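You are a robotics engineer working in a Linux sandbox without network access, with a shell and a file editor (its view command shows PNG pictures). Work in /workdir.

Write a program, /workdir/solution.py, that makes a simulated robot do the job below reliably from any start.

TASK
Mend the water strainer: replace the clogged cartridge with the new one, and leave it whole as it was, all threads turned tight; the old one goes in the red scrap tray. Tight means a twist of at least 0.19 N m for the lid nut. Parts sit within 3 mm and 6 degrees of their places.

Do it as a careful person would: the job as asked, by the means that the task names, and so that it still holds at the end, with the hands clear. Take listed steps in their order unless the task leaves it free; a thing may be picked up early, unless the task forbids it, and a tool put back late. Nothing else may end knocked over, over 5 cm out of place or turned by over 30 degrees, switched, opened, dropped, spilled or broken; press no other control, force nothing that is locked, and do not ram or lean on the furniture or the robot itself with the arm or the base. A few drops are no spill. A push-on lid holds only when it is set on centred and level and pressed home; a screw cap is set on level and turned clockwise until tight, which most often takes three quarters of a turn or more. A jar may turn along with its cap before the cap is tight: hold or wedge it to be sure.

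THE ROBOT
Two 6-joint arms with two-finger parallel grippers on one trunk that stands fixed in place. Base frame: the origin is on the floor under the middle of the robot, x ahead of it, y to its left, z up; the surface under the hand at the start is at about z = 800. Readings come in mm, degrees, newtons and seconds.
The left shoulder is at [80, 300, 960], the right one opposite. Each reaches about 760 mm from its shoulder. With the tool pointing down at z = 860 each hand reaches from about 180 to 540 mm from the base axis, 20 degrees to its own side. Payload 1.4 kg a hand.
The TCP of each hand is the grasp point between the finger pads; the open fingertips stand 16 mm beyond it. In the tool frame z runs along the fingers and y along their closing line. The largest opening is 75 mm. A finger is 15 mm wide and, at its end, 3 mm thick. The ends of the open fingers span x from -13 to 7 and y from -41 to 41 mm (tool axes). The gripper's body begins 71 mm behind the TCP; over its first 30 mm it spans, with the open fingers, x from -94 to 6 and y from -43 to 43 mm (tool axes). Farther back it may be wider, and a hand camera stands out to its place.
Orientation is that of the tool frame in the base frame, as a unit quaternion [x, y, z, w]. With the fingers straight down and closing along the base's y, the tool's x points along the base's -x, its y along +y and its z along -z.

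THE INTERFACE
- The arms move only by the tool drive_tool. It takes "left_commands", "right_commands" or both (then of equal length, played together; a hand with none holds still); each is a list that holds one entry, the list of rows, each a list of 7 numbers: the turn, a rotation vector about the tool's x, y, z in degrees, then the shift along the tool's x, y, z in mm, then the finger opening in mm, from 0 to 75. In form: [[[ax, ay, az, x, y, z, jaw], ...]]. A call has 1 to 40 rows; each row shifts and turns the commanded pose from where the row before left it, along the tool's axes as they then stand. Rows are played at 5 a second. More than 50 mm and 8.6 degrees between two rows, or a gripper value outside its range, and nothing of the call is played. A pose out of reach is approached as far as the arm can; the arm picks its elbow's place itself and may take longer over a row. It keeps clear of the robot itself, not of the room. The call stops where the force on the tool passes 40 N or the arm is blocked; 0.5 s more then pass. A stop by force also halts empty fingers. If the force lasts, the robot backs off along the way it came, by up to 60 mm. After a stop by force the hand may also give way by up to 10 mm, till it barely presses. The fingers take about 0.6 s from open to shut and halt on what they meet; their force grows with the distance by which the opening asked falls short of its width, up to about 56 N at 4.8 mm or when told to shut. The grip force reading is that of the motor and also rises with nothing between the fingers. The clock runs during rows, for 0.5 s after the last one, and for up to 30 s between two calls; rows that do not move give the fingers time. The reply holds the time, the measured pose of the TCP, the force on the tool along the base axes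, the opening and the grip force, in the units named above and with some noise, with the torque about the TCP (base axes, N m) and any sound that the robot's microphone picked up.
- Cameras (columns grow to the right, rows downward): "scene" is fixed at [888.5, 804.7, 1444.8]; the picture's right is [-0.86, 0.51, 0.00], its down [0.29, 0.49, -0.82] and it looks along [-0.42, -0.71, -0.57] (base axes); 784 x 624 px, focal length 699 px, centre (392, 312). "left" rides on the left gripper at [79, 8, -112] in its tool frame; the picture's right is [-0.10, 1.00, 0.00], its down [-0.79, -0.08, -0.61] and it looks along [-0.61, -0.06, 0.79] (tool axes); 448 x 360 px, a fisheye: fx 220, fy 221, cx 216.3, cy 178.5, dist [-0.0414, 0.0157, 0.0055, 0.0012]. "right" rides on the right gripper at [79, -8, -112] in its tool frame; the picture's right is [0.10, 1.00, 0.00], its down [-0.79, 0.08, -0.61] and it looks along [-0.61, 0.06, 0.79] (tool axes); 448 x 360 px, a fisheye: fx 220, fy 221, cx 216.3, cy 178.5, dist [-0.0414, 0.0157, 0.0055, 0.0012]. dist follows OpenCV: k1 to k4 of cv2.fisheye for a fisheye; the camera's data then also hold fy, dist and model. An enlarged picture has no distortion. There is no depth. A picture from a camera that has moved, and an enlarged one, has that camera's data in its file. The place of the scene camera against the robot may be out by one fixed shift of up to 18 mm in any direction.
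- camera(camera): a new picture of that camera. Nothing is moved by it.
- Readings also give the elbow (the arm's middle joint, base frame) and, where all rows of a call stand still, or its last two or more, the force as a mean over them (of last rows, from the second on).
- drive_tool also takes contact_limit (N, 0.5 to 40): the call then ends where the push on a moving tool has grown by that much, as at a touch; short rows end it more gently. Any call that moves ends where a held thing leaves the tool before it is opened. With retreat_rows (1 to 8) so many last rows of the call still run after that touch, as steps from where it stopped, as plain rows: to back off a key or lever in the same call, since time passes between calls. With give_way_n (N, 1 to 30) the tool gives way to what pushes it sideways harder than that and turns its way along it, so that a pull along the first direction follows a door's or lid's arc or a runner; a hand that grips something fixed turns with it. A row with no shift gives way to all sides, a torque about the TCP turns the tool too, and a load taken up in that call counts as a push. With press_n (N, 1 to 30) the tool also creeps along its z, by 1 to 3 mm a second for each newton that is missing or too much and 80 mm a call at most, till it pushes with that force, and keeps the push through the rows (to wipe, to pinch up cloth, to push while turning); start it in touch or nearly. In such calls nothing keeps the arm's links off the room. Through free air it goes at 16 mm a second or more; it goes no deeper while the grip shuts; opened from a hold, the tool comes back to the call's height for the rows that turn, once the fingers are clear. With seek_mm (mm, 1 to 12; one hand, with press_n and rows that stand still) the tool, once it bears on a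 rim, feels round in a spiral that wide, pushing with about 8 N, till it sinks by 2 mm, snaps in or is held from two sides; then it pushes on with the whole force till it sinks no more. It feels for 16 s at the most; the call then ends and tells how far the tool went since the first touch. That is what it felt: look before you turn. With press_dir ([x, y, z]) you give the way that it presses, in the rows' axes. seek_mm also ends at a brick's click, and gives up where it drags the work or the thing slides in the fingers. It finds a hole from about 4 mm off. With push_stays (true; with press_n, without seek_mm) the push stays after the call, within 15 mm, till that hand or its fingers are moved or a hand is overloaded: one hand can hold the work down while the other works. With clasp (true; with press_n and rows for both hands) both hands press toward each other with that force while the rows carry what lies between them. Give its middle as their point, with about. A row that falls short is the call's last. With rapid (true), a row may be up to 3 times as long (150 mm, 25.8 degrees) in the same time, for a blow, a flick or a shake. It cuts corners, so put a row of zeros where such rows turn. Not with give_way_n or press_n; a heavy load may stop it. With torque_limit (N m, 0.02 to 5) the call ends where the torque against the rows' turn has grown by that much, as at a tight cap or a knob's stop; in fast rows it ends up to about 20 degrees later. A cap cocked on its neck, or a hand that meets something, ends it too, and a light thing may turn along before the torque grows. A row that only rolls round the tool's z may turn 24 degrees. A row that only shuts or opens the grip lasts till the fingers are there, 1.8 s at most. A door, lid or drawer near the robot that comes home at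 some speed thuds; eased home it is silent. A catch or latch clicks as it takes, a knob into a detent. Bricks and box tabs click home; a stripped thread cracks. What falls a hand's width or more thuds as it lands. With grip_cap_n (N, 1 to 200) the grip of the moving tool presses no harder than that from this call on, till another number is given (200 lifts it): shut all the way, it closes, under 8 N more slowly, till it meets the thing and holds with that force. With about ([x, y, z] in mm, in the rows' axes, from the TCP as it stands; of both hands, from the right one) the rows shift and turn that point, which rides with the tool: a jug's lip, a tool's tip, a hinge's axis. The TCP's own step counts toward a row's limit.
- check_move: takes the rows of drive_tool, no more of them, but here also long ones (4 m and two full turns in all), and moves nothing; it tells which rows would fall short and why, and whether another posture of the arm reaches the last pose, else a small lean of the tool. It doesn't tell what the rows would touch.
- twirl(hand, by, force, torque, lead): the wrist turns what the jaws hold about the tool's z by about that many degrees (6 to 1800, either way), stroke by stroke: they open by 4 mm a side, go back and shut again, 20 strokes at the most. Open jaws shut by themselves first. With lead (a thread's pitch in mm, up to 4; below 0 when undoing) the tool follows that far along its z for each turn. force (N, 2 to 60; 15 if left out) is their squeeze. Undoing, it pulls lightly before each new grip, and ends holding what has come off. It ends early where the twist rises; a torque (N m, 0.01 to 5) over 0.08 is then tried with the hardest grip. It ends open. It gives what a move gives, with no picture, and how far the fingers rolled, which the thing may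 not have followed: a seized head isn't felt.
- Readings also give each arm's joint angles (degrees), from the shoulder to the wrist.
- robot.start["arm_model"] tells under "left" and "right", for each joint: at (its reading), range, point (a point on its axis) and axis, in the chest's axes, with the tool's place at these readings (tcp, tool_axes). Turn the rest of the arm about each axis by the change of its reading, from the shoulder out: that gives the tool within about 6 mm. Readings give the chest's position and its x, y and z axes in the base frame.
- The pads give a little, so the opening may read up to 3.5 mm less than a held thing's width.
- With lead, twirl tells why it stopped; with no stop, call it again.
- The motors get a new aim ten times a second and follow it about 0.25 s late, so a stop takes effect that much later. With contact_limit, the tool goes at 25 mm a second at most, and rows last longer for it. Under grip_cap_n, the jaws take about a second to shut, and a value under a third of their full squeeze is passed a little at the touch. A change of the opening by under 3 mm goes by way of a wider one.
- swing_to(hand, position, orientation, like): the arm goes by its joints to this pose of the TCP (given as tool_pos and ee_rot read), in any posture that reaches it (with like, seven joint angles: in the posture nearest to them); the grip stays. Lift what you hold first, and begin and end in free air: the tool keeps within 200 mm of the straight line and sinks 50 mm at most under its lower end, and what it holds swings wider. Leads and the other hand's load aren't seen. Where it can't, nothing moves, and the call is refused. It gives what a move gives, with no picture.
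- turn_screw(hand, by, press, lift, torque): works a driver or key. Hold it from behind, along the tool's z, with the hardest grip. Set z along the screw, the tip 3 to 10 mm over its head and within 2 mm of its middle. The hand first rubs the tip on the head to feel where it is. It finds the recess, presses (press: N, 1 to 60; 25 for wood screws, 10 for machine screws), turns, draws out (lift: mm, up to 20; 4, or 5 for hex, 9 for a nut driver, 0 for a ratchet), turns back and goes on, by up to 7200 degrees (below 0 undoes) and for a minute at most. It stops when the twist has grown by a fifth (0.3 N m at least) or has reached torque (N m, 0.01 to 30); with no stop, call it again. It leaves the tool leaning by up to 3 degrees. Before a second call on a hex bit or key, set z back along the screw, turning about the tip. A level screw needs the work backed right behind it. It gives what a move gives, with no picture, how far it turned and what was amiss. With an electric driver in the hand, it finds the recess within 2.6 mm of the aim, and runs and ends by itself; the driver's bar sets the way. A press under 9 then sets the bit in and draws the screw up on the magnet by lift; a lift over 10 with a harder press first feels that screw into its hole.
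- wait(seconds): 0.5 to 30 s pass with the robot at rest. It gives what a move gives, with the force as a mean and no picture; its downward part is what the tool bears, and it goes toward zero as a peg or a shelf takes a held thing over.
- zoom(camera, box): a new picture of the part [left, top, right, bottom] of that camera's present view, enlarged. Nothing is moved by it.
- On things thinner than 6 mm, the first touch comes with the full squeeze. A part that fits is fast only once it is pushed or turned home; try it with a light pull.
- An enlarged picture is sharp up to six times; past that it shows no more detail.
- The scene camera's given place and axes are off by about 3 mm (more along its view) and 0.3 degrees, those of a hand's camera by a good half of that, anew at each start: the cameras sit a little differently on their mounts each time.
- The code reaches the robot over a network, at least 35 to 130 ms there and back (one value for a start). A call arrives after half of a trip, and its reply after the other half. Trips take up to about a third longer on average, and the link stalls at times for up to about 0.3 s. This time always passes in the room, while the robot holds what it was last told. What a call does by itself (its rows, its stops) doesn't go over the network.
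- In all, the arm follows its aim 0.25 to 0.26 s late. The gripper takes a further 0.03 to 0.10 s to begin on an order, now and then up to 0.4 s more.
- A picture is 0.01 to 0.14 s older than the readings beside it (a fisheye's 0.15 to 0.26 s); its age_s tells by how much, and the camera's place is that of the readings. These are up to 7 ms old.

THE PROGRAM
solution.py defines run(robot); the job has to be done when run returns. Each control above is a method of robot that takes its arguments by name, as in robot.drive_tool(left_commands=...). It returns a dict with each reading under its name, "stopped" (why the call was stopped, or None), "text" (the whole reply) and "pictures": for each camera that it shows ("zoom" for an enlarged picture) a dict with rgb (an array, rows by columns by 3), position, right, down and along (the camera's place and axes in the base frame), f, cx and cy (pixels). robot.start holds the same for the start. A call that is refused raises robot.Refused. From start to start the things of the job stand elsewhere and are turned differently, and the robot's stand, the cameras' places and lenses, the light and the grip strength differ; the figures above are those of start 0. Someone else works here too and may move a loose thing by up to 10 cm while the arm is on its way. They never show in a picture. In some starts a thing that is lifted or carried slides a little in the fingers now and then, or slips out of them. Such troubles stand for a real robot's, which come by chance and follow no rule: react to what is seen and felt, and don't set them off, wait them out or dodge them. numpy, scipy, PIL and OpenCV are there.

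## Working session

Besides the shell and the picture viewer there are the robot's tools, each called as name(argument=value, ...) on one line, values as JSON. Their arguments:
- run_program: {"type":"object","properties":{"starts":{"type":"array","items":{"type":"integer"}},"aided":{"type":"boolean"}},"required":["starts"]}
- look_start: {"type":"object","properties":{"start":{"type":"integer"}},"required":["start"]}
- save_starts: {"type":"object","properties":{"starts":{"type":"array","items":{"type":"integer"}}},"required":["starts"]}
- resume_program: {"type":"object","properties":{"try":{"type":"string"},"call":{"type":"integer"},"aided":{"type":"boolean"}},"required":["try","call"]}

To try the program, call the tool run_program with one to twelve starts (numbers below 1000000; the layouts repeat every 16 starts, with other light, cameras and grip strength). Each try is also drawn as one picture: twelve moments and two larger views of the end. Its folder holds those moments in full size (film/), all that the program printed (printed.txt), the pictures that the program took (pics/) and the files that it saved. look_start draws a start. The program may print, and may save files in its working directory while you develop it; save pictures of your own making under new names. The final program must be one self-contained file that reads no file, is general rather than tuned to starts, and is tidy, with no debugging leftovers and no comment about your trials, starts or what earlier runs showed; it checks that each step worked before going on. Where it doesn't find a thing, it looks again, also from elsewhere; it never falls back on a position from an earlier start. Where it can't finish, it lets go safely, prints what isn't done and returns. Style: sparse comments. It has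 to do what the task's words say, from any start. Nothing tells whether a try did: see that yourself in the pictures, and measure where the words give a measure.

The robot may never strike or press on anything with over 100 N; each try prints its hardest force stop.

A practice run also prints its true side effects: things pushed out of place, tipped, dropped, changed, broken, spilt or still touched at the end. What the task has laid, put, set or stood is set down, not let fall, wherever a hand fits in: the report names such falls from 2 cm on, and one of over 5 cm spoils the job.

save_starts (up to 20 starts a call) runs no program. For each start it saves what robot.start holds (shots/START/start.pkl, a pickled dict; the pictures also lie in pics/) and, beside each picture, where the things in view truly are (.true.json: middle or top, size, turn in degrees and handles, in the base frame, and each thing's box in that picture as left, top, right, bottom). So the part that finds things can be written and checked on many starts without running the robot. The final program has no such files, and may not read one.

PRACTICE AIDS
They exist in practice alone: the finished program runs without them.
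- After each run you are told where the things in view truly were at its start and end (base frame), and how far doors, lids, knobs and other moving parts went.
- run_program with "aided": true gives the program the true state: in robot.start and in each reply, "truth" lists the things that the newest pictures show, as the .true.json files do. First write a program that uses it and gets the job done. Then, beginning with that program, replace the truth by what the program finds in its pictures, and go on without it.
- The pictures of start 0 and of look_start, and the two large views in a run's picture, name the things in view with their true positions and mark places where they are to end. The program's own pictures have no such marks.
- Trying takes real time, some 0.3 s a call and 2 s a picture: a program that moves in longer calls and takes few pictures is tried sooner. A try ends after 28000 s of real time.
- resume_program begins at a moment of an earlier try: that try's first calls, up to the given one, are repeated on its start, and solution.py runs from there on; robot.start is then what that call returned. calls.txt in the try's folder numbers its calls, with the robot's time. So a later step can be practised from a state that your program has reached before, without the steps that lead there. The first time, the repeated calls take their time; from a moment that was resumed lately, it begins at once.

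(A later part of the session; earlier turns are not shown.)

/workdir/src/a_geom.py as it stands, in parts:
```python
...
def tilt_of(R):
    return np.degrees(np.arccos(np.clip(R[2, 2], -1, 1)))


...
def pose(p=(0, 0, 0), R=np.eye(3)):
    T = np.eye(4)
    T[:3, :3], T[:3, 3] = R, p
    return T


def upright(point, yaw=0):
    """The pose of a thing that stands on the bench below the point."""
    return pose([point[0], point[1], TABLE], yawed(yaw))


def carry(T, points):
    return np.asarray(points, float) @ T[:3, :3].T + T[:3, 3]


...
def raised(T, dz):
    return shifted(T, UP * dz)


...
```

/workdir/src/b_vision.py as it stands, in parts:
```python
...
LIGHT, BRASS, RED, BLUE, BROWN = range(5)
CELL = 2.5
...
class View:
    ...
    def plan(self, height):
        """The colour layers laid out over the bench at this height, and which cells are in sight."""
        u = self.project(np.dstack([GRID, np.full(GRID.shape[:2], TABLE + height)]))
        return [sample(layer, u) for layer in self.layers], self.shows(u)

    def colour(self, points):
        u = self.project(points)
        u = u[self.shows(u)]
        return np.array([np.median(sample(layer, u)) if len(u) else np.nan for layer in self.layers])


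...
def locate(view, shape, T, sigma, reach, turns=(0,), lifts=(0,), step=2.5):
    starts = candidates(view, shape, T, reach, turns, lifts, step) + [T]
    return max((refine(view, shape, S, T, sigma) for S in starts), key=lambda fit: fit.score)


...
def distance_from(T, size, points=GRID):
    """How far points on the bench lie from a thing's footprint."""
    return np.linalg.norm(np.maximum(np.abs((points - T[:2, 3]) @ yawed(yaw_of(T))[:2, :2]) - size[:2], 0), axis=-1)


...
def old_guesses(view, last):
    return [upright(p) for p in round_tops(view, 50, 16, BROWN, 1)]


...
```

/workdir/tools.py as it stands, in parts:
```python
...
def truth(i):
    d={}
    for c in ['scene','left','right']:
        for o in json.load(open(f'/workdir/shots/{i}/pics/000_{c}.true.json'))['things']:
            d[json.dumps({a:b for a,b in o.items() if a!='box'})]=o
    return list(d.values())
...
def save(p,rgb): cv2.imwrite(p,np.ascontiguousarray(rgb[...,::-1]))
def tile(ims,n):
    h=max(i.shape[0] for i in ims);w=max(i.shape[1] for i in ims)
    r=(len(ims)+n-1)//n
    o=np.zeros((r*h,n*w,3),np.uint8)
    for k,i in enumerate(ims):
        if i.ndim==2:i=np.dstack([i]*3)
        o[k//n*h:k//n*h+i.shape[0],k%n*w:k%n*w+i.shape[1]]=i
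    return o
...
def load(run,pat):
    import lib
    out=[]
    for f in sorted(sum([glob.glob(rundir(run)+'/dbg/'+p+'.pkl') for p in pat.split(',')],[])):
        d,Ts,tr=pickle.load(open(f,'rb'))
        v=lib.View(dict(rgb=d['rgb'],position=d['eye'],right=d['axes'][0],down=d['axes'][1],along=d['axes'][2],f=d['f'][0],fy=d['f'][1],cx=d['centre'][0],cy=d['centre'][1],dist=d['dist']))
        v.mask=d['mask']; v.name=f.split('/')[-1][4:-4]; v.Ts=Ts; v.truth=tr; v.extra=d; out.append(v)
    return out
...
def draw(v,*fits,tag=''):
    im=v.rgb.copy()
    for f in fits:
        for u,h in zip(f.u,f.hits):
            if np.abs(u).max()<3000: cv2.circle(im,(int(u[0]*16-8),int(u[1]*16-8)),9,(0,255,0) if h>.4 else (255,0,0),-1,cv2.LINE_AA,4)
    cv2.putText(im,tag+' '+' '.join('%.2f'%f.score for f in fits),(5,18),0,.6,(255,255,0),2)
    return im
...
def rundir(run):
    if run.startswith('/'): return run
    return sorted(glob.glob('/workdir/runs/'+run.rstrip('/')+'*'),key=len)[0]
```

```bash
                fit = locate(view, shape, T, (40, 40, 25, 5, 5, 90), 44, range(-90, 90, 10), (-18, 0, 18), 4)
                fit = locate(view, shape, fit.T, (15, 15, 15, 4, 4, 5), 8, (-3, 0, 3))
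                shot('seek', view, fit); log('seek %.2f' % fit.score, fit.T[:3, 3], '%.1f %.1f' % (yaw_of(fit.T), tilt_of(fit.T)), tr('body'))  # DEV
                if fit.score > .62:
                    fit.spread *= 6
                    self.strainer.loosen(100)
                    self.strainer.update(self.arm, fit)
                    self.calibrated.add(self.arm)
                    return
        raise Trouble('the strainer is not to be seen')

    def sight(self, reach=6):
        """Brings the strainer's place up to date with a picture from the hand."""
        for margin in (reach, 36):
            T = self.strainer.T
            view = self.look(corners(T, STRAINER, margin))
            spread = np.array([-1, 0, 1] if margin > 10 else [0])
            fit = locate(view, self.strainer_shape(), T, (15, 15, 15, 5, 5, 5), margin, 5 * spread, 10 * spread,
                         max(2.5, margin / 10))
            shot('s', view, fit); log('   sight %.2f' % fit.score, gap(T, fit.T), self.arm.mount, self.strainer.x)  # DEV
            if fit.score > .62:
                self.strainer.update(self.arm, fit)
                return view
        raise Trouble('the strainer is not where it was')

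    def hover(self, target, **options):
        """Travels to a pose that is given against the strainer, and makes sure of it."""
        for _ in range(3):
            self.travel(target(), **options)
            self.sight(20)
            if np.linalg.norm(gap(self.arm.T, self.arm.within_reach(target()))[:3]) < 12:
                return
        raise Trouble('the hand does not get over the strainer')

    def seated(self, part, view=None, play=4):
        """Whether a picture shows the part at its seat, or at most `play` above it."""
        T = self.seat(part)
        view = view or self.look(corners(T, part.size, 20))
        if part in (self.old, self.new):
            colour = view.colour(carry(T, [[x, y, z] for x in (-8, 0, 8) for y in (-8, 0, 8) for z in (42, 49)]))
            shot('seated', view); log('   seated', part.name, colour * 10)  # DEV
            return colour[BROWN] > .3 if part is self.old else colour[BRASS] < .25
        fit = locate(view, part.shape, raised(T, 2), (.7, .7, 4, 1, 1, 1), 1, lifts=(-2, 0, 2), step=1)
        shot('seated', view, fit); log('   seated', part.name, '%.2f' % fit.score, gap(T, fit.T), '%.0f' % getattr(part, 'turned', 0))  # DEV
        return fit.score > .42 and fit.T[2, 3] < T[2, 3] + play

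    def examine(self, part, T, reach):
        """Fits the part's shape to an enlarged picture of the place T on the bench."""
        T = raised(upright(T[:3, 3], yaw_of(T)), 2 * (part is self.new))
        view = self.look(corners(T, part.size, reach))
        turns = (0,) if part.round else range(-48, 48, 6) if reach > 15 else (-5, 0, 5)
        fit = locate(view, part.shape, T, (reach, reach, 4, 1.5, 1.5, .1 if part.round else 30), reach, turns,
                     (-8, 0, 8) if part.round else (0,), min(4, part.size[1] / 8))
        shot('ex', view, fit); log('   examine', part.name, '%.2f' % fit.score, gap(T, fit.T), fit.T[:3, 3])  # DEV
        return fit

    def spot(self, part, overview):
        """Tries the likeliest places of the part in a whole picture."""
        others = [nut.T for nut in self.nuts if nut is not part and nut.T is not None]
        fits = []
        for T in part.guesses(overview, part.T)[:4]:
            if all(np.linalg.norm(gap(T, S)[:2]) > 18 for S in others):
                fits.append(self.examine(part, T, 16))
                if fits[-1].score > .62:
                    break
        best = max(fits, key=lambda fit: fit.score, default=None)
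        if best and best.score > .52:
            part.T = best.T
            return True
        return False

    def find(self, part):
        """Looks where the part was, then all round; tells whether it was still there."""
        if part.T is not None:
            fit = self.examine(part, part.T, 14)
            if fit.score > .5:
                part.T = fit.T
                return True
        for arm in [self.arm] + [a for a in self.arms if a is not self.arm and not self.held]:
            self.use(arm)
            if any(self.spot(part, overview) for overview in self.overviews()):
                log('FOUND', part.name, part.T[:3, 3], '%.0f' % yaw_of(part.T), tr(part.name[-3:], 'nuts'))  # DEV
                return False
        raise Trouble(part.name + ' is not to be seen')

    def holds(self, part):
        return abs(self.arm.width - part.width) < 4

    def check_hold(self):
        """Measures how the part lies in the fingers."""
        arm, part = self.arm, self.held
        if not self.holds(part):
            raise Trouble(part.name + ' is not in the fingers')
        view = arm.look(corners(self.load, part.size, 10))
        fits = []
        for tilt, reach in [(0, 6), (0, 10), (-12, 8), (12, 8)]:
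            T = arm.frame @ pose(PINCH, rot([0, tilt, 0])) @ pose(-PINCH) @ self.grip
            sigma = reach / 2 * np.array([1, 1, 1, 1, 1, .03 if part.round else 1])
            fits.append(locate(view, part.shape, T, sigma, reach, lifts=reach * np.array([-.7, 0, .7]), step=1.5))
            if fits[-1].score > .62:
                break
        fit = max(fits, key=lambda fit: fit.score - .08 * (fit is not fits[0]))
        shot('held', view, fit); log('   held', part.name, '%.2f' % fit.score, gap(self.load, fit.T), 'tilt %.1f' % tilt_of(fit.T), arm.width, len(fits))  # DEV
        if fit.score > .5:
            self.grip = inv(arm.frame) @ fit.T

    # ------------------------------------------------------------ picking up

    def clearance(self, part, points):
        """How far points on the bench lie from all else that the job has there; tall things count as wider."""
        things = [(self.strainer.T, (100, 26, 66))] + [(p.T, p.size) for p in self.parts if p is not part and p.T is not None]
        return np.min([distance_from(T, size, points) - .3 * max(0, size[2] - 16) for T, size in things], 0)

    def square_to(self, yaw, point, arm):
        """The hand heading at the point that closes the fingers along a thing with this heading."""
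        return arm.heading(point) + wrap(yaw + 90 - arm.heading(point), 180)

    def lid_twist(self, arm):
        """The hand's heading against the lid's when the lid is gripped on the strainer."""
        return self.square_to(self.strainer.x[2], self.on_strainer(0, 0), arm) - self.strainer.x[2]

    def facing(self, part, lean):
        """The hand heading for picking the part off the bench."""
        arm, point = self.arm, carry(part.T, [0, 0, part.pinch])
        heading = arm.heading(point)
        if part is self.lid:
            kept = yaw_of(part.T) + self.lid_twist(arm)
            return kept if abs(wrap(kept - heading)) < 105 else self.square_to(yaw_of(part.T), point, arm)

        def worth(yaw):
            fingers = point[:2] + np.outer((-1, 1), yawed(yaw)[:2, 1]) * (part.width / 2 + 18)
            reached = arm.room(arm.joints_for(hand_pose(point, yaw, lean))) > 8
            return min(self.clearance(part, fingers).min(), 12) - .02 * abs(yaw - heading) + 30 * reached
        return max(heading + np.arange(-90, 91, 15), key=worth)

    def settle_on(self, target, look, tolerance=1.6):
        """Brings the open fingers to the target, by looking and correcting."""
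        arm = self.arm

        def error():
            return carry(target(), PINCH) - arm.pinch

        for k in range(9):
            look()
            log('   settle', error())  # DEV
            if np.abs(error()).max() > 14:
                break
            grace = min(.3 * k, 1.5)
            level = abs(error()[2]) < 2.6 + grace
            if level and np.linalg.norm(error()[:2]) < tolerance + grace:
                return
            if k == 5 or k == 2 and not level:
                arm.move(arm.within_reach(raised(target(), 16), 4), step=8, still=1)
                arm.move(arm.within_reach(target(), 4), step=8)
                continue
            if not level:
                arm.dip(-error()[2])
            if np.linalg.norm(error()[:2]) > tolerance:
                arm.nudge(arm.pinch, error()[:2])
        raise Trouble('the fingers do not get round the part')

    def take_up(self, part, T):
        """Notes that the part, whose pose is T, now rides with the hand."""
        if part.round:
            T = pose(T[:3, 3], yawed(yaw_of(self.arm.T) + 180))
        self.held, self.grip, self.arm.sag = part, inv(self.arm.frame) @ T, part.sag
        part.T, part.fitted = None, False

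    def shut_on(self, part):
        self.arm.rest(0, 2)
        log('grasp', part.name, self.arm.width, self.arm.force)  # DEV
        if not self.holds(part):
            raise Trouble('the fingers missed ' + part.name)

    def fetch(self, part, later):
        """Picks the part off the bench, if possible with an arm that also reaches the later points."""
        def target(height):
            return hand_pose(carry(part.T, [0, 0, height]), yaw_of(part.T) + twist if twist else yaw, lean)

        def look():
            fit = self.examine(part, part.T, 10)
            if fit.score < .45:
                raise Trouble(part.name + ' is not where it was')
            part.T = fit.T

        if part.T is None:
            self.find(part)
        for _ in range(5):
            arm, lean = self.choose([carry(part.T, [0, 0, part.pinch + z]) for z in (0, 30)], later)
            self.use(arm)
            yaw = self.facing(part, lean)
            twist = None if part.round else yaw - yaw_of(part.T)
            self.travel(target(LEVEL - TABLE), jaw=part.width + 26)
            if self.find(part):
                arm.move(arm.within_reach(target(part.size[2] + 20), 2), step=12)
                if self.find(part):
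                    break
        else:
            raise Trouble(part.name + ' is not where it was')
        arm.move(target(part.pinch + 1), step=8)
        self.settle_on(lambda: target(part.pinch), look)
        self.shut_on(part)
        self.take_up(part, pose(part.T[:3, 3], yawed(yaw_of(part.T))))
        self.rise()

    def lift_out(self, part, jaw, later=()):
        """Draws the lid or the old cartridge straight up out of its seat."""
        def target(height):
            point = self.on_strainer(0, part.seat[1] + part.pinch + height)
            yaw = arm.heading(point) if part.round else self.square_to(self.strainer.x[2], point, arm)
            return hand_pose(point, yaw, lean)

        arm, lean = self.choose(self.stations(part), later)
        self.use(arm)
        self.hover(lambda: target(32), jaw=jaw)
        arm.move(target(1), step=8)
        self.settle_on(lambda: target(0), self.sight)
        self.shut_on(part)
        self.take_up(part, self.seat(part))
        for height in (9, 25, 47) if part.round else (38,):
            arm.move(target(height), step=6)
            log('pull', arm.pinch - self.on_strainer(0, 0), arm.force, tr('clog', 'body'))  # DEV
        self.sight()
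        self.check_hold()

    # ------------------------------------------------------------ putting down

    def carrying(self, point, yaw):
        """The hand pose that stands the held part upright at this point."""
        return pose(point, yawed(yaw)) @ inv(pose(self.arm.mount) @ self.grip)

    def release(self):
        part, self.held, self.arm.sag = self.held, None, 0
        self.arm.rest(rows=2)
        self.arm.rest(part.width + 18, 2)

    def set_down(self, point, yaw):
        arm, part = self.arm, self.held
        self.check_hold()
        arm.move(self.carrying(point, yaw), step=8)
        if self.load[2, 3] > point[2] + 2.5:
            arm.dip(self.load[2, 3] - point[2] + 1, 3)
        log('set', self.load[:3, 3], point, arm.force)  # DEV
        if self.load[2, 3] > point[2] + 7:
            self.bare &= distance_from(self.load, part.size) > 0
            raise Trouble('something is in the way of ' + part.name)
        part.T = upright(self.load[:3, 3], yaw)
        self.release()
        self.rise()
        arm.rest(rows=2)

    def free_spot(self, part, arm, bare):
        """The pose on bare bench, within the arm's reach, that leaves most room round the part; None if too little."""
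        rows = bare.sum(1)
        bench = bare & np.maximum.accumulate(rows > .4 * rows.max())[:, None]
        clear = np.minimum(cv2.distanceTransform(bench.astype(np.uint8), cv2.DIST_L2, 5) * CELL, self.clearance(part, GRID))
        radius = np.linalg.norm(GRID - arm.shoulder[:2], axis=-1)
        allowed = ((np.abs(radius - 350) < 120) & (np.abs(GRID[..., 0] - 335) < 120) &
                   (GRID[..., 1] < self.tray.T[1, 3] - 25) & self.apart(arm, GRID))
        way = np.linalg.norm(GRID - self.seat(part)[:2, 3], axis=-1)
        bearing = np.degrees(np.arctan2(*(GRID - arm.shoulder[:2]).T[::-1])).T
        best = []
        for turn in (0,) if part.round else range(-80, 81, 20):
            yaw = self.strainer.x[2] + turn
            along = (part.size[0] - part.size[1]) / CELL * yawed(yaw)[:2, 0]
            room = np.min([np.roll(clear, np.int32(along * k), (0, 1)) for k in np.linspace(-1, 1, 5)], 0)
            handy = part.round or np.abs(wrap(yaw + self.lid_twist(arm) - bearing)) < 85
            worth = np.where(allowed & handy, np.minimum(room, part.size[1] + 30) - .04 * way - .03 * abs(turn), -99)
            cell = np.unravel_index(worth.argmax(), worth.shape)
            best.append((worth[cell], room[cell], upright(GRID[cell], yaw)))
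        worth, room, T = max(best, key=lambda b: b[0])
        log('spot', part.name, T[:2, 3], '%.0f %.0f' % (yaw_of(T), room)); barepic(self, bare, T, part)  # DEV
        return T if worth > -99 and room > part.size[1] + 6 else None

    def park(self):
        """Sets the held part down on a bare piece of bench."""
        arm, part = self.arm, self.held
        bare, T = self.bare.copy(), None
        for _ in range(3):
            spot = self.free_spot(part, arm, bare)
            if spot is None:
                break
            T = upright(spot[:3, 3], arm.heading(spot[:3, 3])) if part.round else spot
            self.travel(self.carrying(T[:3, 3] + UP * (LEVEL - TABLE - 10), yaw_of(T)))
            view = self.look()
            shot('spot', view)  # DEV
            taken = (distance_from(T, part.size) < 12) & view.plan(0)[1] & ~bare_bench(view)
            taken = cv2.morphologyEx(taken.astype(np.uint8), cv2.MORPH_OPEN, np.ones((5, 5))) > 0
            if not taken.any():
                break
            bare &= ~taken
        if T is None:
            for overview in self.overviews():
                self.bare |= bare_bench(overview)
            raise Trouble('there is no room on the bench for ' + part.name)
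        self.set_down(T[:3, 3], yaw_of(T))

    def insert(self, yaw, mouth, seat):
        """Lowers the held part into the strainer, from the height `mouth` to the height `seat`."""
        arm, part = self.arm, self.held
        x = part.seat[0]

        def goal(z):
            return self.carrying(self.on_strainer(x, z), yaw())

        def height():
            return self.load[2, 3] - TABLE

        self.hover(lambda: goal(max(mouth + 20, 78)))
        for offset in RETRY_OFFSETS:
            self.check_hold()
            arm.move(goal(mouth + 8), step=8)
            for k in range(12):
                self.sight()
                foot, above = self.load[:3, 3], height() - mouth
                arc = arm.levers(foot)[:3, 1]
                error = self.on_strainer(x, 0)[:2] + offset - foot[:2] + arc[:2] / arc[2] * (above + 1)
                if not part.round:
                    error = np.r_[error, wrap(yaw() - yaw_of(self.load))]
                log('   servo', '%.1f' % above, error)  # DEV
                if not 1.5 < above < 13:
                    arm.dip(above - 7)
                elif np.linalg.norm(error) > .6 + .08 * k:
                    arm.nudge(foot, error)
                else:
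                    break
            arm.dip(height() - max(seat, mouth - 9), 3)
            self.sight()
            log('dipped', '%.1f' % (height() - mouth), self.load[:3, 3] - self.on_strainer(x, 0), arm.force, tr(part.name[-3:], 'nuts'))  # DEV
            if height() < mouth - 4:
                if height() > seat + 2:
                    arm.move(goal(seat - 3), step=5)
                    self.sight()
                log('lowered', '%.1f' % (height() - seat), self.load[:3, 3] - self.on_strainer(x, 0), arm.force)  # DEV
                if height() > seat + 2:
                    arm.dip(height() - seat + 4, 2)
                    self.sight()
                    log('pressed', '%.1f' % (height() - seat), self.load[:3, 3] - self.on_strainer(x, 0), arm.force)  # DEV
                if height() < seat + 3:
                    part.fitted = True
                    self.release()
                    return self.rise()
            arm.move(goal(mouth + 20), step=6)
            self.sight()
        raise Trouble(part.name + ' does not go in')

    def missing(self, part):
        """Notes that the part is not at its seat after all."""
        part.fitted, part.T = False, upright(self.seat(part)[:3, 3], self.strainer.x[2])
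        return Trouble(part.name + ' is not in its place')

    # ------------------------------------------------------------ the nuts

    def on_nut(self, nut, angle, z=None):
        point = self.on_strainer(nut.seat[0], z or LID_TOP + 11.5 + np.clip(nut.turned, 0, THREAD) / 360)
        return hand_pose(point, self.arm.heading(point) + angle, LEAN)

    def hand_angle(self):
        return wrap(yaw_of(self.arm.T) + 180 - self.arm.heading(self.arm.pinch))

    def roll(self, nut, to, per=8, **options):
        """Turns the hand about the stud to this angle from the arm's heading."""
        start = self.hand_angle()
        angles = np.linspace(start, to, int(abs(to - start) / per) + 2)[1:]
        self.arm.swivel([self.on_nut(nut, angle) for angle in angles], **options)

    def straddle(self, nut, start):
        """Puts the open fingers round a nut, after trying the stroke out above it."""
        self.use(self.choose(self.stations(nut), leans=[LEAN])[0])
        arm, seen = self.arm, False
        self.hover(lambda: self.on_nut(nut, 0, 84), jaw=44)
        for angle in (-start, 0, start):
            self.roll(nut, angle, 16, rapid=True, still=4)
            seen |= self.seated(nut, self.sight(), 9)
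        nut.tight = False
        if not seen:
            raise self.missing(nut)
        arm.move(arm.within_reach(self.on_nut(nut, start), 4), jaw=41, step=8)
        self.settle_on(lambda: self.on_nut(nut, start), self.sight)
        self.shut_on(nut)

    def regrip(self, nut, start):
        self.arm.rest(41)
        self.strainer.loosen(.3)
        self.roll(nut, start, 16, rapid=True, still=4)
        self.settle_on(lambda: self.on_nut(nut, start), self.sight, 2.2)
        self.shut_on(nut)

    def stroke(self, nut, to, **options):
        start = self.hand_angle()
        try:
            self.roll(nut, to, learn=False, still=1, **options)
        finally:
            nut.turned += self.hand_angle() - start
        log('stroke %.0f' % nut.turned, self.arm.width, self.seat(nut)[:3, 3] - self.arm.pinch, self.arm.force, self.arm.torque * 100, nut_truth(self, nut))  # DEV
        if not self.holds(nut):
            raise Trouble('the fingers slipped off a nut')

    def unscrew(self, nut):
        self.straddle(nut, -SWING)
        arm = self.arm
        for _ in range(14):
            if nut.turned + 2 * SWING < THREAD + 40:
                self.stroke(nut, SWING)
            else:
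                before, grip = arm.pinch[2], inv(arm.frame) @ raised(self.seat(nut), 3.6)
                self.stroke(nut, SWING, draw=20)
                log('drawn', arm.pinch[2] - before, arm.force)  # DEV
                if arm.pinch[2] < before + 14:
                    arm.dip(arm.pinch[2] - before - 26, 2)
                log('lift', arm.pinch[2] - before, arm.force)  # DEV
                if arm.pinch[2] > before + 7:
                    return self.take_up(nut, arm.frame @ grip)
            self.regrip(nut, -SWING)
        raise Trouble('a nut does not come off')

    def screw_on(self, nut):
        if not nut.fitted:
            if not self.held:
                self.fetch(nut, self.stations(nut))
            nut.turned = THREAD
            self.insert(lambda: self.arm.heading(self.seat(nut)[:3, 3]), STUD_TOP, LID_TOP + 4)
        self.straddle(nut, SWING)
        idle = [.06]
        while nut.turned > 45:
            if self.hand_angle() < 0:
                self.regrip(nut, SWING)
            to = max(-SWING, self.hand_angle() - nut.turned + 35)
            try:
                self.stroke(nut, to, press=4 * (nut.turned > THREAD - 500), torque_limit=.3)
            except Trouble:
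                nut.turned = 0
                raise
            idle.append(self.arm.torque[2])
        self.tighten(nut, np.median(idle))

    def tighten(self, nut, idle):
        """Turns on in small steps till the twist is well over what the task asks."""
        arm, angle, firm = self.arm, self.hand_angle(), 0
        for _ in range(150):
            twist = arm.torque[2] - idle
            firm = firm + 1 if twist > TIGHT + .05 else 0
            if firm > 5 or firm > 1 and twist > TIGHT + .14:
                break
            if angle < -SWING:
                self.regrip(nut, SWING)
                angle = self.hand_angle()
            angle -= np.clip((TIGHT + .16 - twist) / .03, 2.5, 12)
            self.stroke(nut, angle)
        else:
            raise Trouble('a nut does not come tight')
        arm.rest(44, 2)
        nut.turned = 0
        self.rise()
        for angle in (self.hand_angle(), 0, 45):
            self.roll(nut, angle, 16, rapid=True, still=3)
            if self.seated(nut, self.sight(), 2.5):
                nut.tight = True
                return
        raise Trouble('a nut is not down on the lid')

    # ------------------------------------------------------------ the other steps

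    def survey(self):
        self.use(self.right)
        self.hover(lambda: hand_pose(self.on_strainer(0, 130), self.arm.heading(self.on_strainer(0, 0)), LEAN))
        self.bare |= bare_bench(self.look())
        for k, overview in enumerate(self.overviews(here=False)):
            self.bare |= bare_bench(overview)
            unseen = [part for part in (self.tray, self.new) if part.T is None and not self.spot(part, overview)]
            if k >= 2 and not unseen:
                break
        for part in unseen:
            self.use(self.left)
            self.find(part)
        log('survey', self.tray.T[:3, 3], self.new.T[:3, 3], self.strainer.x, tr('tray', 'new c', 'body'))  # DEV
        # Room is kept for the lid before the nuts are put down.
        self.lid.T = self.free_spot(self.lid, self.choose(self.stations(self.lid))[0], self.bare)

    def take_off_nut(self, nut):
        if nut.fitted:
            self.unscrew(nut)
        if self.held:
            self.park()
        self.find(nut)

    def take_off_lid(self):
        if self.lid.fitted:
            self.lift_out(self.lid, 66)
        if self.held:
            self.park()
        self.find(self.lid)

    def over_tray(self, height):
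        return self.tray.T[:3, 3] * [1, 1, 0] + [0, -12, TABLE + height]

    def scrapped(self):
        """Whether the old cartridge is seen in the tray."""
        view = self.look()
        layers, shown = view.plan(18)
        area = (layers[BROWN][shown & (distance_from(self.tray.T, (45, 45)) == 0)] > .25).sum() * CELL ** 2
        shot('tray', view); log('scrapped', area, tr('clog', 'tray'))  # DEV
        return area > 500

    def scrap_old(self):
        later = [self.over_tray(z) for z in (48, 100)]
        if self.old.fitted:
            self.lift_out(self.old, 54, later)
        elif not self.held:
            self.use(self.choose(later)[0])
            self.travel(hand_pose(self.over_tray(110), self.arm.heading(later[0]) / 2, LEAN))
            self.find(self.tray)
            if self.scrapped():
                return
            self.fetch(self.old, later)
        for _ in range(4):
            yaw = self.arm.heading(self.over_tray(0)) / 2
            self.travel(self.carrying(self.over_tray(76), yaw))
            if self.find(self.tray):
                self.set_down(self.over_tray(3), yaw)
                if self.scrapped():
                    return
                break
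        raise Trouble('the old cartridge is not in the tray')

    def fit_new(self):
        if not self.new.fitted:
            if not self.held:
                self.fetch(self.new, self.stations(self.new))
            self.insert(lambda: self.arm.heading(self.on_strainer(0, 0)), BODY_TOP, WELL_FLOOR)
        if not self.seated(self.new, self.sight()):
            raise self.missing(self.new)
        log(tr('new c', 'body'))  # DEV

    def fit_lid(self):
        if not self.lid.fitted:
            if not self.held:
                self.fetch(self.lid, self.stations(self.lid))
            middle = self.on_strainer(0, 0)
            roll = wrap(yaw_of(self.carrying(middle, self.strainer.x[2])) + 180 - self.arm.heading(middle))
            self.insert(lambda: self.strainer.x[2] + 180 * (abs(roll) > 110), STUD_TOP, BODY_TOP)
        if not self.seated(self.lid, self.sight()):
            raise Trouble('the lid is not down on the strainer')
        log(tr('r lid', 'body'))  # DEV

    # ------------------------------------------------------------ trouble

    def come_free(self):
        """Takes stock of the fingers after a trouble and lifts the hand; returns a part that has slipped out."""
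        lost = self.held if self.held and not self.holds(self.held) else None
        if lost:
            lost.T = upright(self.load[:3, 3], yaw_of(self.load))
            self.held, self.arm.sag = None, 0
            log('LOST', lost.name, self.load[:3, 3], tr(lost.name[-3:], 'nuts'))  # DEV
        if self.arm:
            if not self.held:
                self.arm.rest(max(self.arm.width, 44), 2)
            self.rise()
        for arm in self.arms:
            if not arm.in_step:
                arm.resync()
        return lost

    def recover(self, afresh):
        """Gets ready for another try; `afresh` also gives up the present grip."""
        lost = self.come_free()
        if lost and np.linalg.norm(gap(lost.T, self.seat(lost))[:2]) < 20 and self.seated(lost, play=6):
            lost.T, lost.fitted = None, True
        if self.arm:
            self.seek_strainer()
        if afresh and self.held:
            self.park()

    def attempt(self, step, tries=7):
        """Does a step, trying again after trouble; returns the last trouble if it cannot be done."""
        for k in range(tries):
            try:
                if k:
                    self.recover(k in (3, 5))
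                return step()
            except Exception as error:
                log('TROUBLE', repr(error), tb())  # DEV
                trouble = error
        return trouble

    def leave(self):
        """Puts down what is still held and takes the hand away."""
        for k in range(4):
            try:
                self.come_free()
                if self.held and k < 2:
                    self.park()
                elif self.held:
                    self.arm.dip(self.load[2, 3] - TABLE, 1)
                    self.release()
                return self.stow()
            except Exception as error:
                print('While clearing away:', error)


def run(robot):
    robot = Spy(robot)  # DEV
    job = Job(robot)
    steps = job.steps()
    steps = dev_steps(job, steps)  # DEV
    for k, (name, step) in enumerate(steps):
        log('=====', name)  # DEV
        trouble = job.attempt(step)
        if trouble:
            print('Stopped: %s. Not done: %s.' % (trouble, ', '.join(name for name, _ in steps[k:])))
            break
    else:
        print('The strainer is mended.')
    job.leave()
    log('end', tr('nuts', 'r lid', 'body', 'cartridge'))  # DEV
E
./mk.sh d_job.py e_all.py; cat mock.py
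```

```text
import sys, os, importlib.util, numpy as np, cv2
from tools import truth, start
N=int(sys.argv[1]); os.makedirs('/tmp/mock/%d'%N,exist_ok=True); os.chdir('/tmp/mock/%d'%N); os.system('rm -rf dbg')
spec=importlib.util.spec_from_file_location('sol',os.environ.get('SOL','/workdir/solution.py')); S=importlib.util.module_from_spec(spec); spec.loader.exec_module(S)
from scipy.spatial.transform import Rotation
globals().update({k:v for k,v in S.__dict__.items() if not k.startswith('__') and k not in('start','truth')})
rng=np.random.default_rng(N)
if len(sys.argv)<3: S.shot=lambda *a:None
class Mock:
    class Refused(Exception): pass
    def __init__(s):
        s.start=start(N); s.t=0; tr={o['name']:o for o in truth(N)+truth((N+16)%32)}; s.tr=tr; tr.setdefault('scrap tray',dict(centre=[405,155],yaw=-90))
        def P(n,z): o=tr[n]; return pose([*o['centre'][:2],z],yawed(o['yaw']))
        s.B=P('strainer body',800); s.tray=P('scrap tray',800); s.board=P('spares board',800) if 'spares board' in tr else pose([400,-400,800])
        s.parts={'lid':raised(s.B,42),'old':raised(s.B,8),'new':P('new cartridge',800),1:s.B@pose([56,0,50]),-1:s.B@pose([-56,0,50])}
        s.thread={1:[1,0.],-1:[-1,0.]}
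        s.A={}
        for side in('left','right'):
            a=Arm(s,side); a.cmd=a.read.copy(); a.bias=rng.normal(0,1,6)*[.7,.7,1,2,2,2]; a.part=None; a.cam=dict(s.start['pictures'][side]); a.cam0=a.read.copy(); a.cap=200; a.tz=0; s.A[side]=a
        s.worst=99
    def support(s,k,T):
        p=carry(inv(s.B),T[:3,3])
        if k in(1,-1) and abs(abs(p[0])-56)<14 and abs(p[1])<14: return 854 if np.hypot(abs(p[0])-56,p[1])<3 else 861
        if k=='lid' and np.hypot(*p[:2])<20: return 842 if np.hypot(*p[:2])<4 else 861
        if k in('new','old') and np.hypot(*p[:2])<20: return 808 if np.hypot(*p[:2])<4 or p[2]<35 else 842
        return 804 if np.linalg.norm(T[:2,3]-s.tray[:2,3])<50 else 800
    def reply(s):
        r={'t':s.t,'stopped':None,'text':''}
        for side,a in s.A.items():
            T=a.chain.forward(a.q); r.update({side+'_tool_pos':T[:3,3],side+'_ee_rot':Rotation.from_matrix(T[:3,:3]).as_quat(),side+'_joint angles':list(np.insert(a.q,2,0)),side+'_grip_width':a.width,side+'_ft_force':[0,0,0],side+'_ft_torque':[0,0,a.tz]})
        return r
    def swing_to(s,hand,position,orientation,like=None):
        s.A[hand].cmd=pose(position,Rotation.from_quat(orientation).as_matrix()); return s.reply()
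    def drive_tool(s,rapid=False,grip_cap_n=None,torque_limit=None,**k):
        (key,(rows,)),=k.items(); a=s.A[key.split('_')[0]]; assert len(rows)<=40; a.cap=grip_cap_n or a.cap; text=''
        W={'lid':(18,43.8),'old':(45,31),'new':(45,31),1:(11,23.5),-1:(11,23.5)}
        for r in rows:
            assert 0<=r[6]<=75 and np.linalg.norm(r[3:6])<=50*(1+2*rapid) and np.linalg.norm(r[:3])<=8.6*(1+2*rapid)
            a.cmd=a.cmd@pose(r[3:6],rot(r[:3])); aim=a.chain.inverse(a.cmd,a.q); s.t+=.2
            if aim is None or (aim<a.chain.low).any() or (aim>a.chain.high).any(): print('OUT OF REACH',aim); text='out of reach'; continue
            before=a.T; q0=a.q; a.q=np.clip(a.q,aim-FRICTION*1.1,aim+FRICTION*1.1); a.tz=0
            if a.part is not None and r[6]>W[a.part][1]:
                T=s.parts[a.part]; k=a.part
                if k not in s.thread:
                    z=s.support(k,T); p=carry(inv(s.B),T[:3,3])
                    if T[2,3]-z>4: print('FALL',k,T[2,3]-z)
                    s.parts[k]=pose([*T[:2,3],z],yawed(yaw_of(T)))
                    if z==854: s.thread[k]=[np.sign(p[0]),1440.]; s.parts[k]=s.B@pose([56*np.sign(p[0]),0,54])
                    if z in(842,808): s.parts[k]=raised(s.B,z-800)
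                a.part=None
            if a.part is None and r[6]==0:
                for k,T in s.parts.items():
                    if np.linalg.norm(carry(T,[0,0,W[k][0]])-a.pinch)<6.5 and not(k in('old','new') and np.linalg.norm(gap(s.parts['lid'],raised(s.B,42))[:3])<5): a.part=k; a.grip=inv(a.T)@T
            a.width=r[6] if a.part is None else W[a.part][1]
            k=a.part
            if k in s.thread:
                th=s.thread[k]; d=wrap(yaw_of(a.T)-yaw_of(before)); lim=-10-(min(a.cap,56)/56*.6)/.02; th[1]=min(max(th[1]+d,min(lim,th[1])),1440)
                if d<=.05: a.tz=.06+max(0,-10-th[1])*.02
                s.parts[k]=s.B@pose([56*th[0],0,50+max(0,th[1])/360])
                if a.pinch[2]-(s.parts[k][2,3]+12)>4:
                    if th[1]>=1440: del s.thread[k]; a.grip=inv(before)@pose(s.parts[k][:3,3])
                    else: a.q[1:3]=q0[1:3]
                elif a.pinch[2]<s.parts[k][2,3]+9: a.q[1:3]=q0[1:3]
            elif k is not None:
                for _ in range(2):
                    T=a.T@a.grip; z=s.support(k,T)
                    if T[2,3]<z: a.q[1]+=(z-T[2,3])/a.levers(T[:3,3])[2,1]
                s.parts[k]=a.T@a.grip
            if a.side=='left':
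                H=carry(a.T,[[x,y,z] for x,y,z in[(0,41,16),(0,-41,16),(-94,70,-71),(-94,-70,-71),(6,70,-71),(6,-70,-71),(100,25,-112),(100,-25,-112),(-140,0,-230)]])
                L=s.tr.get('strainer leaflet')
                if L and s.t>12:
                    d=np.max([s.tray[1,3]+78-H[:,1],L['centre'][0]-96+np.maximum(H[:,2]-800,0)*.505-H[:,0],H[:,2]-1065],0).min(); s.worst=min(s.worst,d)
        s.t+=.6; r=s.reply(); r['text']=text; return r
    def picture(s,side,box=None):
        a=s.A[side]; c=dict(a.cam); M=a.chain.forward(a.q)@inv(a.cam0); ax=np.array([c['right'],c['down'],c['along']])@M[:3,:3].T; c['position']=carry(M,c['position'])
        size=(360,448)
        if box is not None:
            u=(np.array([box[0]+box[2],box[1]+box[3]])/2-[c['cx'],c['cy']])/c['f']; t=np.linalg.norm(u)+1e-9
            d=np.r_[u/t*np.sin(t),np.cos(t)]@ax; r=np.cross(ax[1],d); r/=np.linalg.norm(r); ax=np.array([r,np.cross(d,r),d])
            size=(500,500); f=250/np.tan((box[2]-box[0])/2/c['f']); c=dict(position=c['position'],f=f,cx=250,cy=250)
        c['right'],c['down'],c['along']=ax; c['rgb']=np.zeros((*size,3),np.uint8)
        v=View(c,a.T@inv(a.chain.forward(a.q))); im=np.full((*size,3),(170,165,155),np.uint8)
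        def poly(P,col,hull=True):
            if ((P-v.eye)@v.axes[2]).min()<5 and hull: return
            P=P[(P-v.eye)@v.axes[2]>5]
            if len(P)<3: return
            u=np.int32(np.clip(v.project(P)-.5,-2e4,2e4)*16); cv2.fillPoly(im,[cv2.convexHull(u) if hull else u],col,cv2.LINE_AA,4)
        def prism(T,sol,side,top):
            a_,b_=(carry(T,outline(sol,z,1.5)[0]) for z in sol[5:7]); poly(np.vstack([a_,b_]),side); poly(b_,top)
        for x in range(235,800,95):
            for y in range(-700,600,100): poly(carry(pose([x+47.5,y,800]),outline((0,0,48.5,51,.1,0,0),0,20)[0]),(45,55,95),False)
        prism(s.board,(0,0,100,85,8,0,6),(90,90,90),(150,150,150)); prism(s.tray,(0,0,60,60,9,0,30),(170,30,30),(200,40,40))
        prism(s.B,BODY,(110,85,20),(210,165,45))
        def studs(z):
            for e in(1,-1): prism(s.B,disc(56*e,3,z,61),(220,220,225),(150,150,160))
        studs(42)
        def key(k): return s.parts[k][2,3]+{'old':-30,'new':-30}.get(k,0)*(s.parts[k][2,3]<842)
        for k in sorted(s.parts,key=key):
            T=s.parts[k]
            if k=='lid':
                prism(T,lid_solids(0)[0],(75,75,85),(175,175,180))
                for e in(1,-1): prism(T,disc(56*e,3.7,7.8,7.8),(30,30,30),(30,30,30))
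                prism(T,lid_solids(0)[1],(110,110,115),(200,200,205))
            elif k in(1,-1):
                prism(T,knurl(0,0),(15,15,17),(70,70,72)); prism(T,disc(0,11.2,16,16),(38,38,42),(38,38,42)); prism(T,disc(0,3.2,15.06,15.06),(5,5,5),(5,5,5))
            else:
                z=max(2,842-T[2,3]) if np.linalg.norm(T[:2,3]-s.B[:2,3])<6 else 2
                prism(T,disc(0,15.7,z,49.5),*([(100,60,30),(190,125,80)] if k=='old' else[(195,190,185),(250,250,250)]))
        c['rgb']=np.clip(im+rng.normal(0,1.5,im.shape),0,255).astype(np.uint8); s.t+=.1
        return {'t':s.t,'pictures':{'zoom' if box else side:c}}
    def camera(s,camera): return s.picture(camera)
    def zoom(s,camera,box):
        assert 0<=box[0]<box[2]<=448 and 0<=box[1]<box[3]<=360, box
        return s.picture(camera,box)
m=Mock(); S.run(m)
print(N,'t %.0f'%m.t,'calls',S.CALLS[0],'leaflet %.0f'%m.worst,m.thread,{k:np.round(carry(inv(m.B if k!='old' else m.tray),T[:3,3])).tolist() for k,T in m.parts.items()},'troubles',open('out.txt').read().count('TROUBLE'))
```

```bash
cd /workdir && cat src/a_geom.py src/b_vision.py src/c_arm.py > lib.py && cat > t19.py <<'E'
from tools import *
from lib import *
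import re
np.set_printoptions(linewidth=200,suppress=True,precision=2)
ims=[]
for s in (1,2,3,4,5,8,9,10,11):
    run='016_start%d'%s
    log=open(rundir(run)+'/out.txt').read().split('\n')
    def call(t): 
        c=[int(l[1:].split('|')[0]) for l in log if t in l]; return c[0] if c else None
    out='%2d'%s
    S=sorted(int(f.split('_')[-2]) for f in glob.glob(rundir(run)+'/dbg/*_s.pkl'))
    def at(c): return load(run,'*_%d_s'%c)[0]
    def col(v): 
        T=raised(v.Ts[0],8); return v.colour(carry(T, [[x, y, z] for x in (-8, 0, 8) for y in (-8, 0, 8) for z in (42, 49)]))[[BRASS,BROWN]]
    def lid(v):
        T=raised(v.Ts[0],42); fit = locate(v, lid_shape, raised(T, 2), (.7, .7, 4, 1, 1, 1), 1, lifts=(-2, 0, 2), step=1); return '%.2f %.1f'%(fit.score,fit.T[2,3]-T[2,3]),fit
    c=call('scrap the old'); v=at([x for x in S if x>c][0]); out+=' old %s nolid %s'%(col(v),lid(v)[0])
    c=call('fit the new'); v=at([x for x in S if x>c][0]); out+=' empty %s'%col(v)
    c=call('put the lid back'); v=at(c); out+=' new %s nolid %s'%(col(v),lid(v)[0])
    c=call('screw on the second')
    if c: v=at(c); t,f=lid(v); out+=' lid '+t; ims.append(cv2.resize(draw(v,f),(300,300)))
    c=call('take off the lid'); v=at([x for x in S if x>c][0]); out+=' lid0 '+lid(v)[0]
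    print(out)
    v=load(run,'*tray')[0]; o=v.truth['clogged cartridge']; 
    f=locate(v,old_shape,raised(upright(o['centre']),3),(16,16,4,1.5,1.5,.1),16,(0,),(-8,0,8),2); 
    layers,shown=v.plan(18); T=upright(v.truth['scrap tray']['centre'],v.truth['scrap tray']['yaw'])
    print('    tray fit %.2f'%f.score,f.T[:3,3]-o['centre'],'area',(layers[BROWN][shown&(distance_from(T,(45,45))==0)]>.25).sum()*CELL**2,'guess',old_guesses(v,None)[0][:2,3]-f.T[:2,3])
    v=load(run,'*old')[0]; o=v.truth['clogged cartridge']
    g=locate(v,old_shape,pose(np.array(o['centre'])-[0,0,25]),(8,8,8,3,3,.1),12,(0,),(-4,0,4),1.5); print('    held %.2f'%g.score,tilt_of(g.T).round(1))
    if s<5: ims+=[cv2.resize(draw(v,g),(300,300))]
save('v/a.png',tile(ims,5))
E
python3 t19.py
```

```text
 1 old [0.49 0.6 ] nolid 0.72 -9.0 empty [1.63 0.11] new [0. 0.] nolid 0.70 -7.8 lid 0.65 0.4 lid0 0.61 -0.7
    tray fit 0.78 [ -7.99   0.05 -28.85] area 2331.25 guess [-1.51 -1.05]
    held 0.77 1.4
 2 old [0.6 0.6] nolid 0.72 -9.1 empty [1.55 0.  ] new [-0.  0.] nolid 0.69 -7.8 lid 0.76 0.0 lid0 0.67 -0.3
    tray fit 0.77 [ -7.92   6.77 -28.12] area 2087.5 guess [-0.08  0.23]
    held 0.88 1.2
 3 old [0.55 0.6 ] nolid 0.74 -9.2 empty [1.57 0.  ] new [0. 0.] nolid 0.70 -8.3 lid0 0.64 -0.7
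    tray fit 0.80 [  4.     3.49 -29.23] area 2150.0 guess [-25.     6.51]
    held 0.82 1.5
 4 old [0.81 0.6 ] nolid 0.72 -8.3 empty [1.6 0. ] new [0.01 0.  ] nolid 0.73 -8.4 lid 0.81 -0.0 lid0 0.76 -0.3
    tray fit 0.82 [ -3.31   1.52 -26.24] area 2312.5 guess [2.81 1.48]
    held 0.94 1.0
 5 old [0.49 0.6 ] nolid 0.65 -8.7 empty [1.67 0.  ] new [0.02 0.  ] nolid 0.65 -8.4 lid 0.70 0.2 lid0 0.64 -0.3
    tray fit 0.78 [ -9.62   0.94 -28.69] area 1743.75 guess [-0.38  1.06]
    held 0.88 2.2
 8 old [0.66 0.6 ] nolid 0.71 -8.9 empty [1.5  0.04] new [-0.  0.] nolid 0.73 -8.9 lid 0.79 0.1 lid0 0.78 -0.4
    tray fit 0.78 [ -7.57   3.51 -30.11] area 1812.5 guess [-3.43 -0.51]
    held 0.94 1.6
 9 old [0.6 0.6] nolid 0.73 -9.2 empty [1.53 0.02] new [0.01 0.  ] nolid 0.73 -8.2 lid0 0.71 -0.3
    tray fit 0.82 [ -4.18   2.93 -29.9 ] area 1831.25 guess [-1.32  0.57]
    held 0.91 1.4
10 old [0.65 0.6 ] nolid 0.72 -8.7 empty [1.75 0.  ] new [0.02 0.  ] nolid 0.72 -8.4 lid 0.80 0.2 lid0 0.78 -0.2
    tray fit 0.85 [ -4.39  -1.36 -26.19] area 1906.25 guess [ 1.89 -1.14]
    held 0.88 1.8
11 old [0.56 0.6 ] nolid 0.71 -10.6 empty [1.65 0.01] new [0.05 0.  ] nolid 0.75 -10.1 lid0 0.72 -0.8
    tray fit 0.85 [ -8.19   0.96 -29.1 ] area 1881.25 guess [-2.31 -0.46]
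    held 0.92 1.6
```

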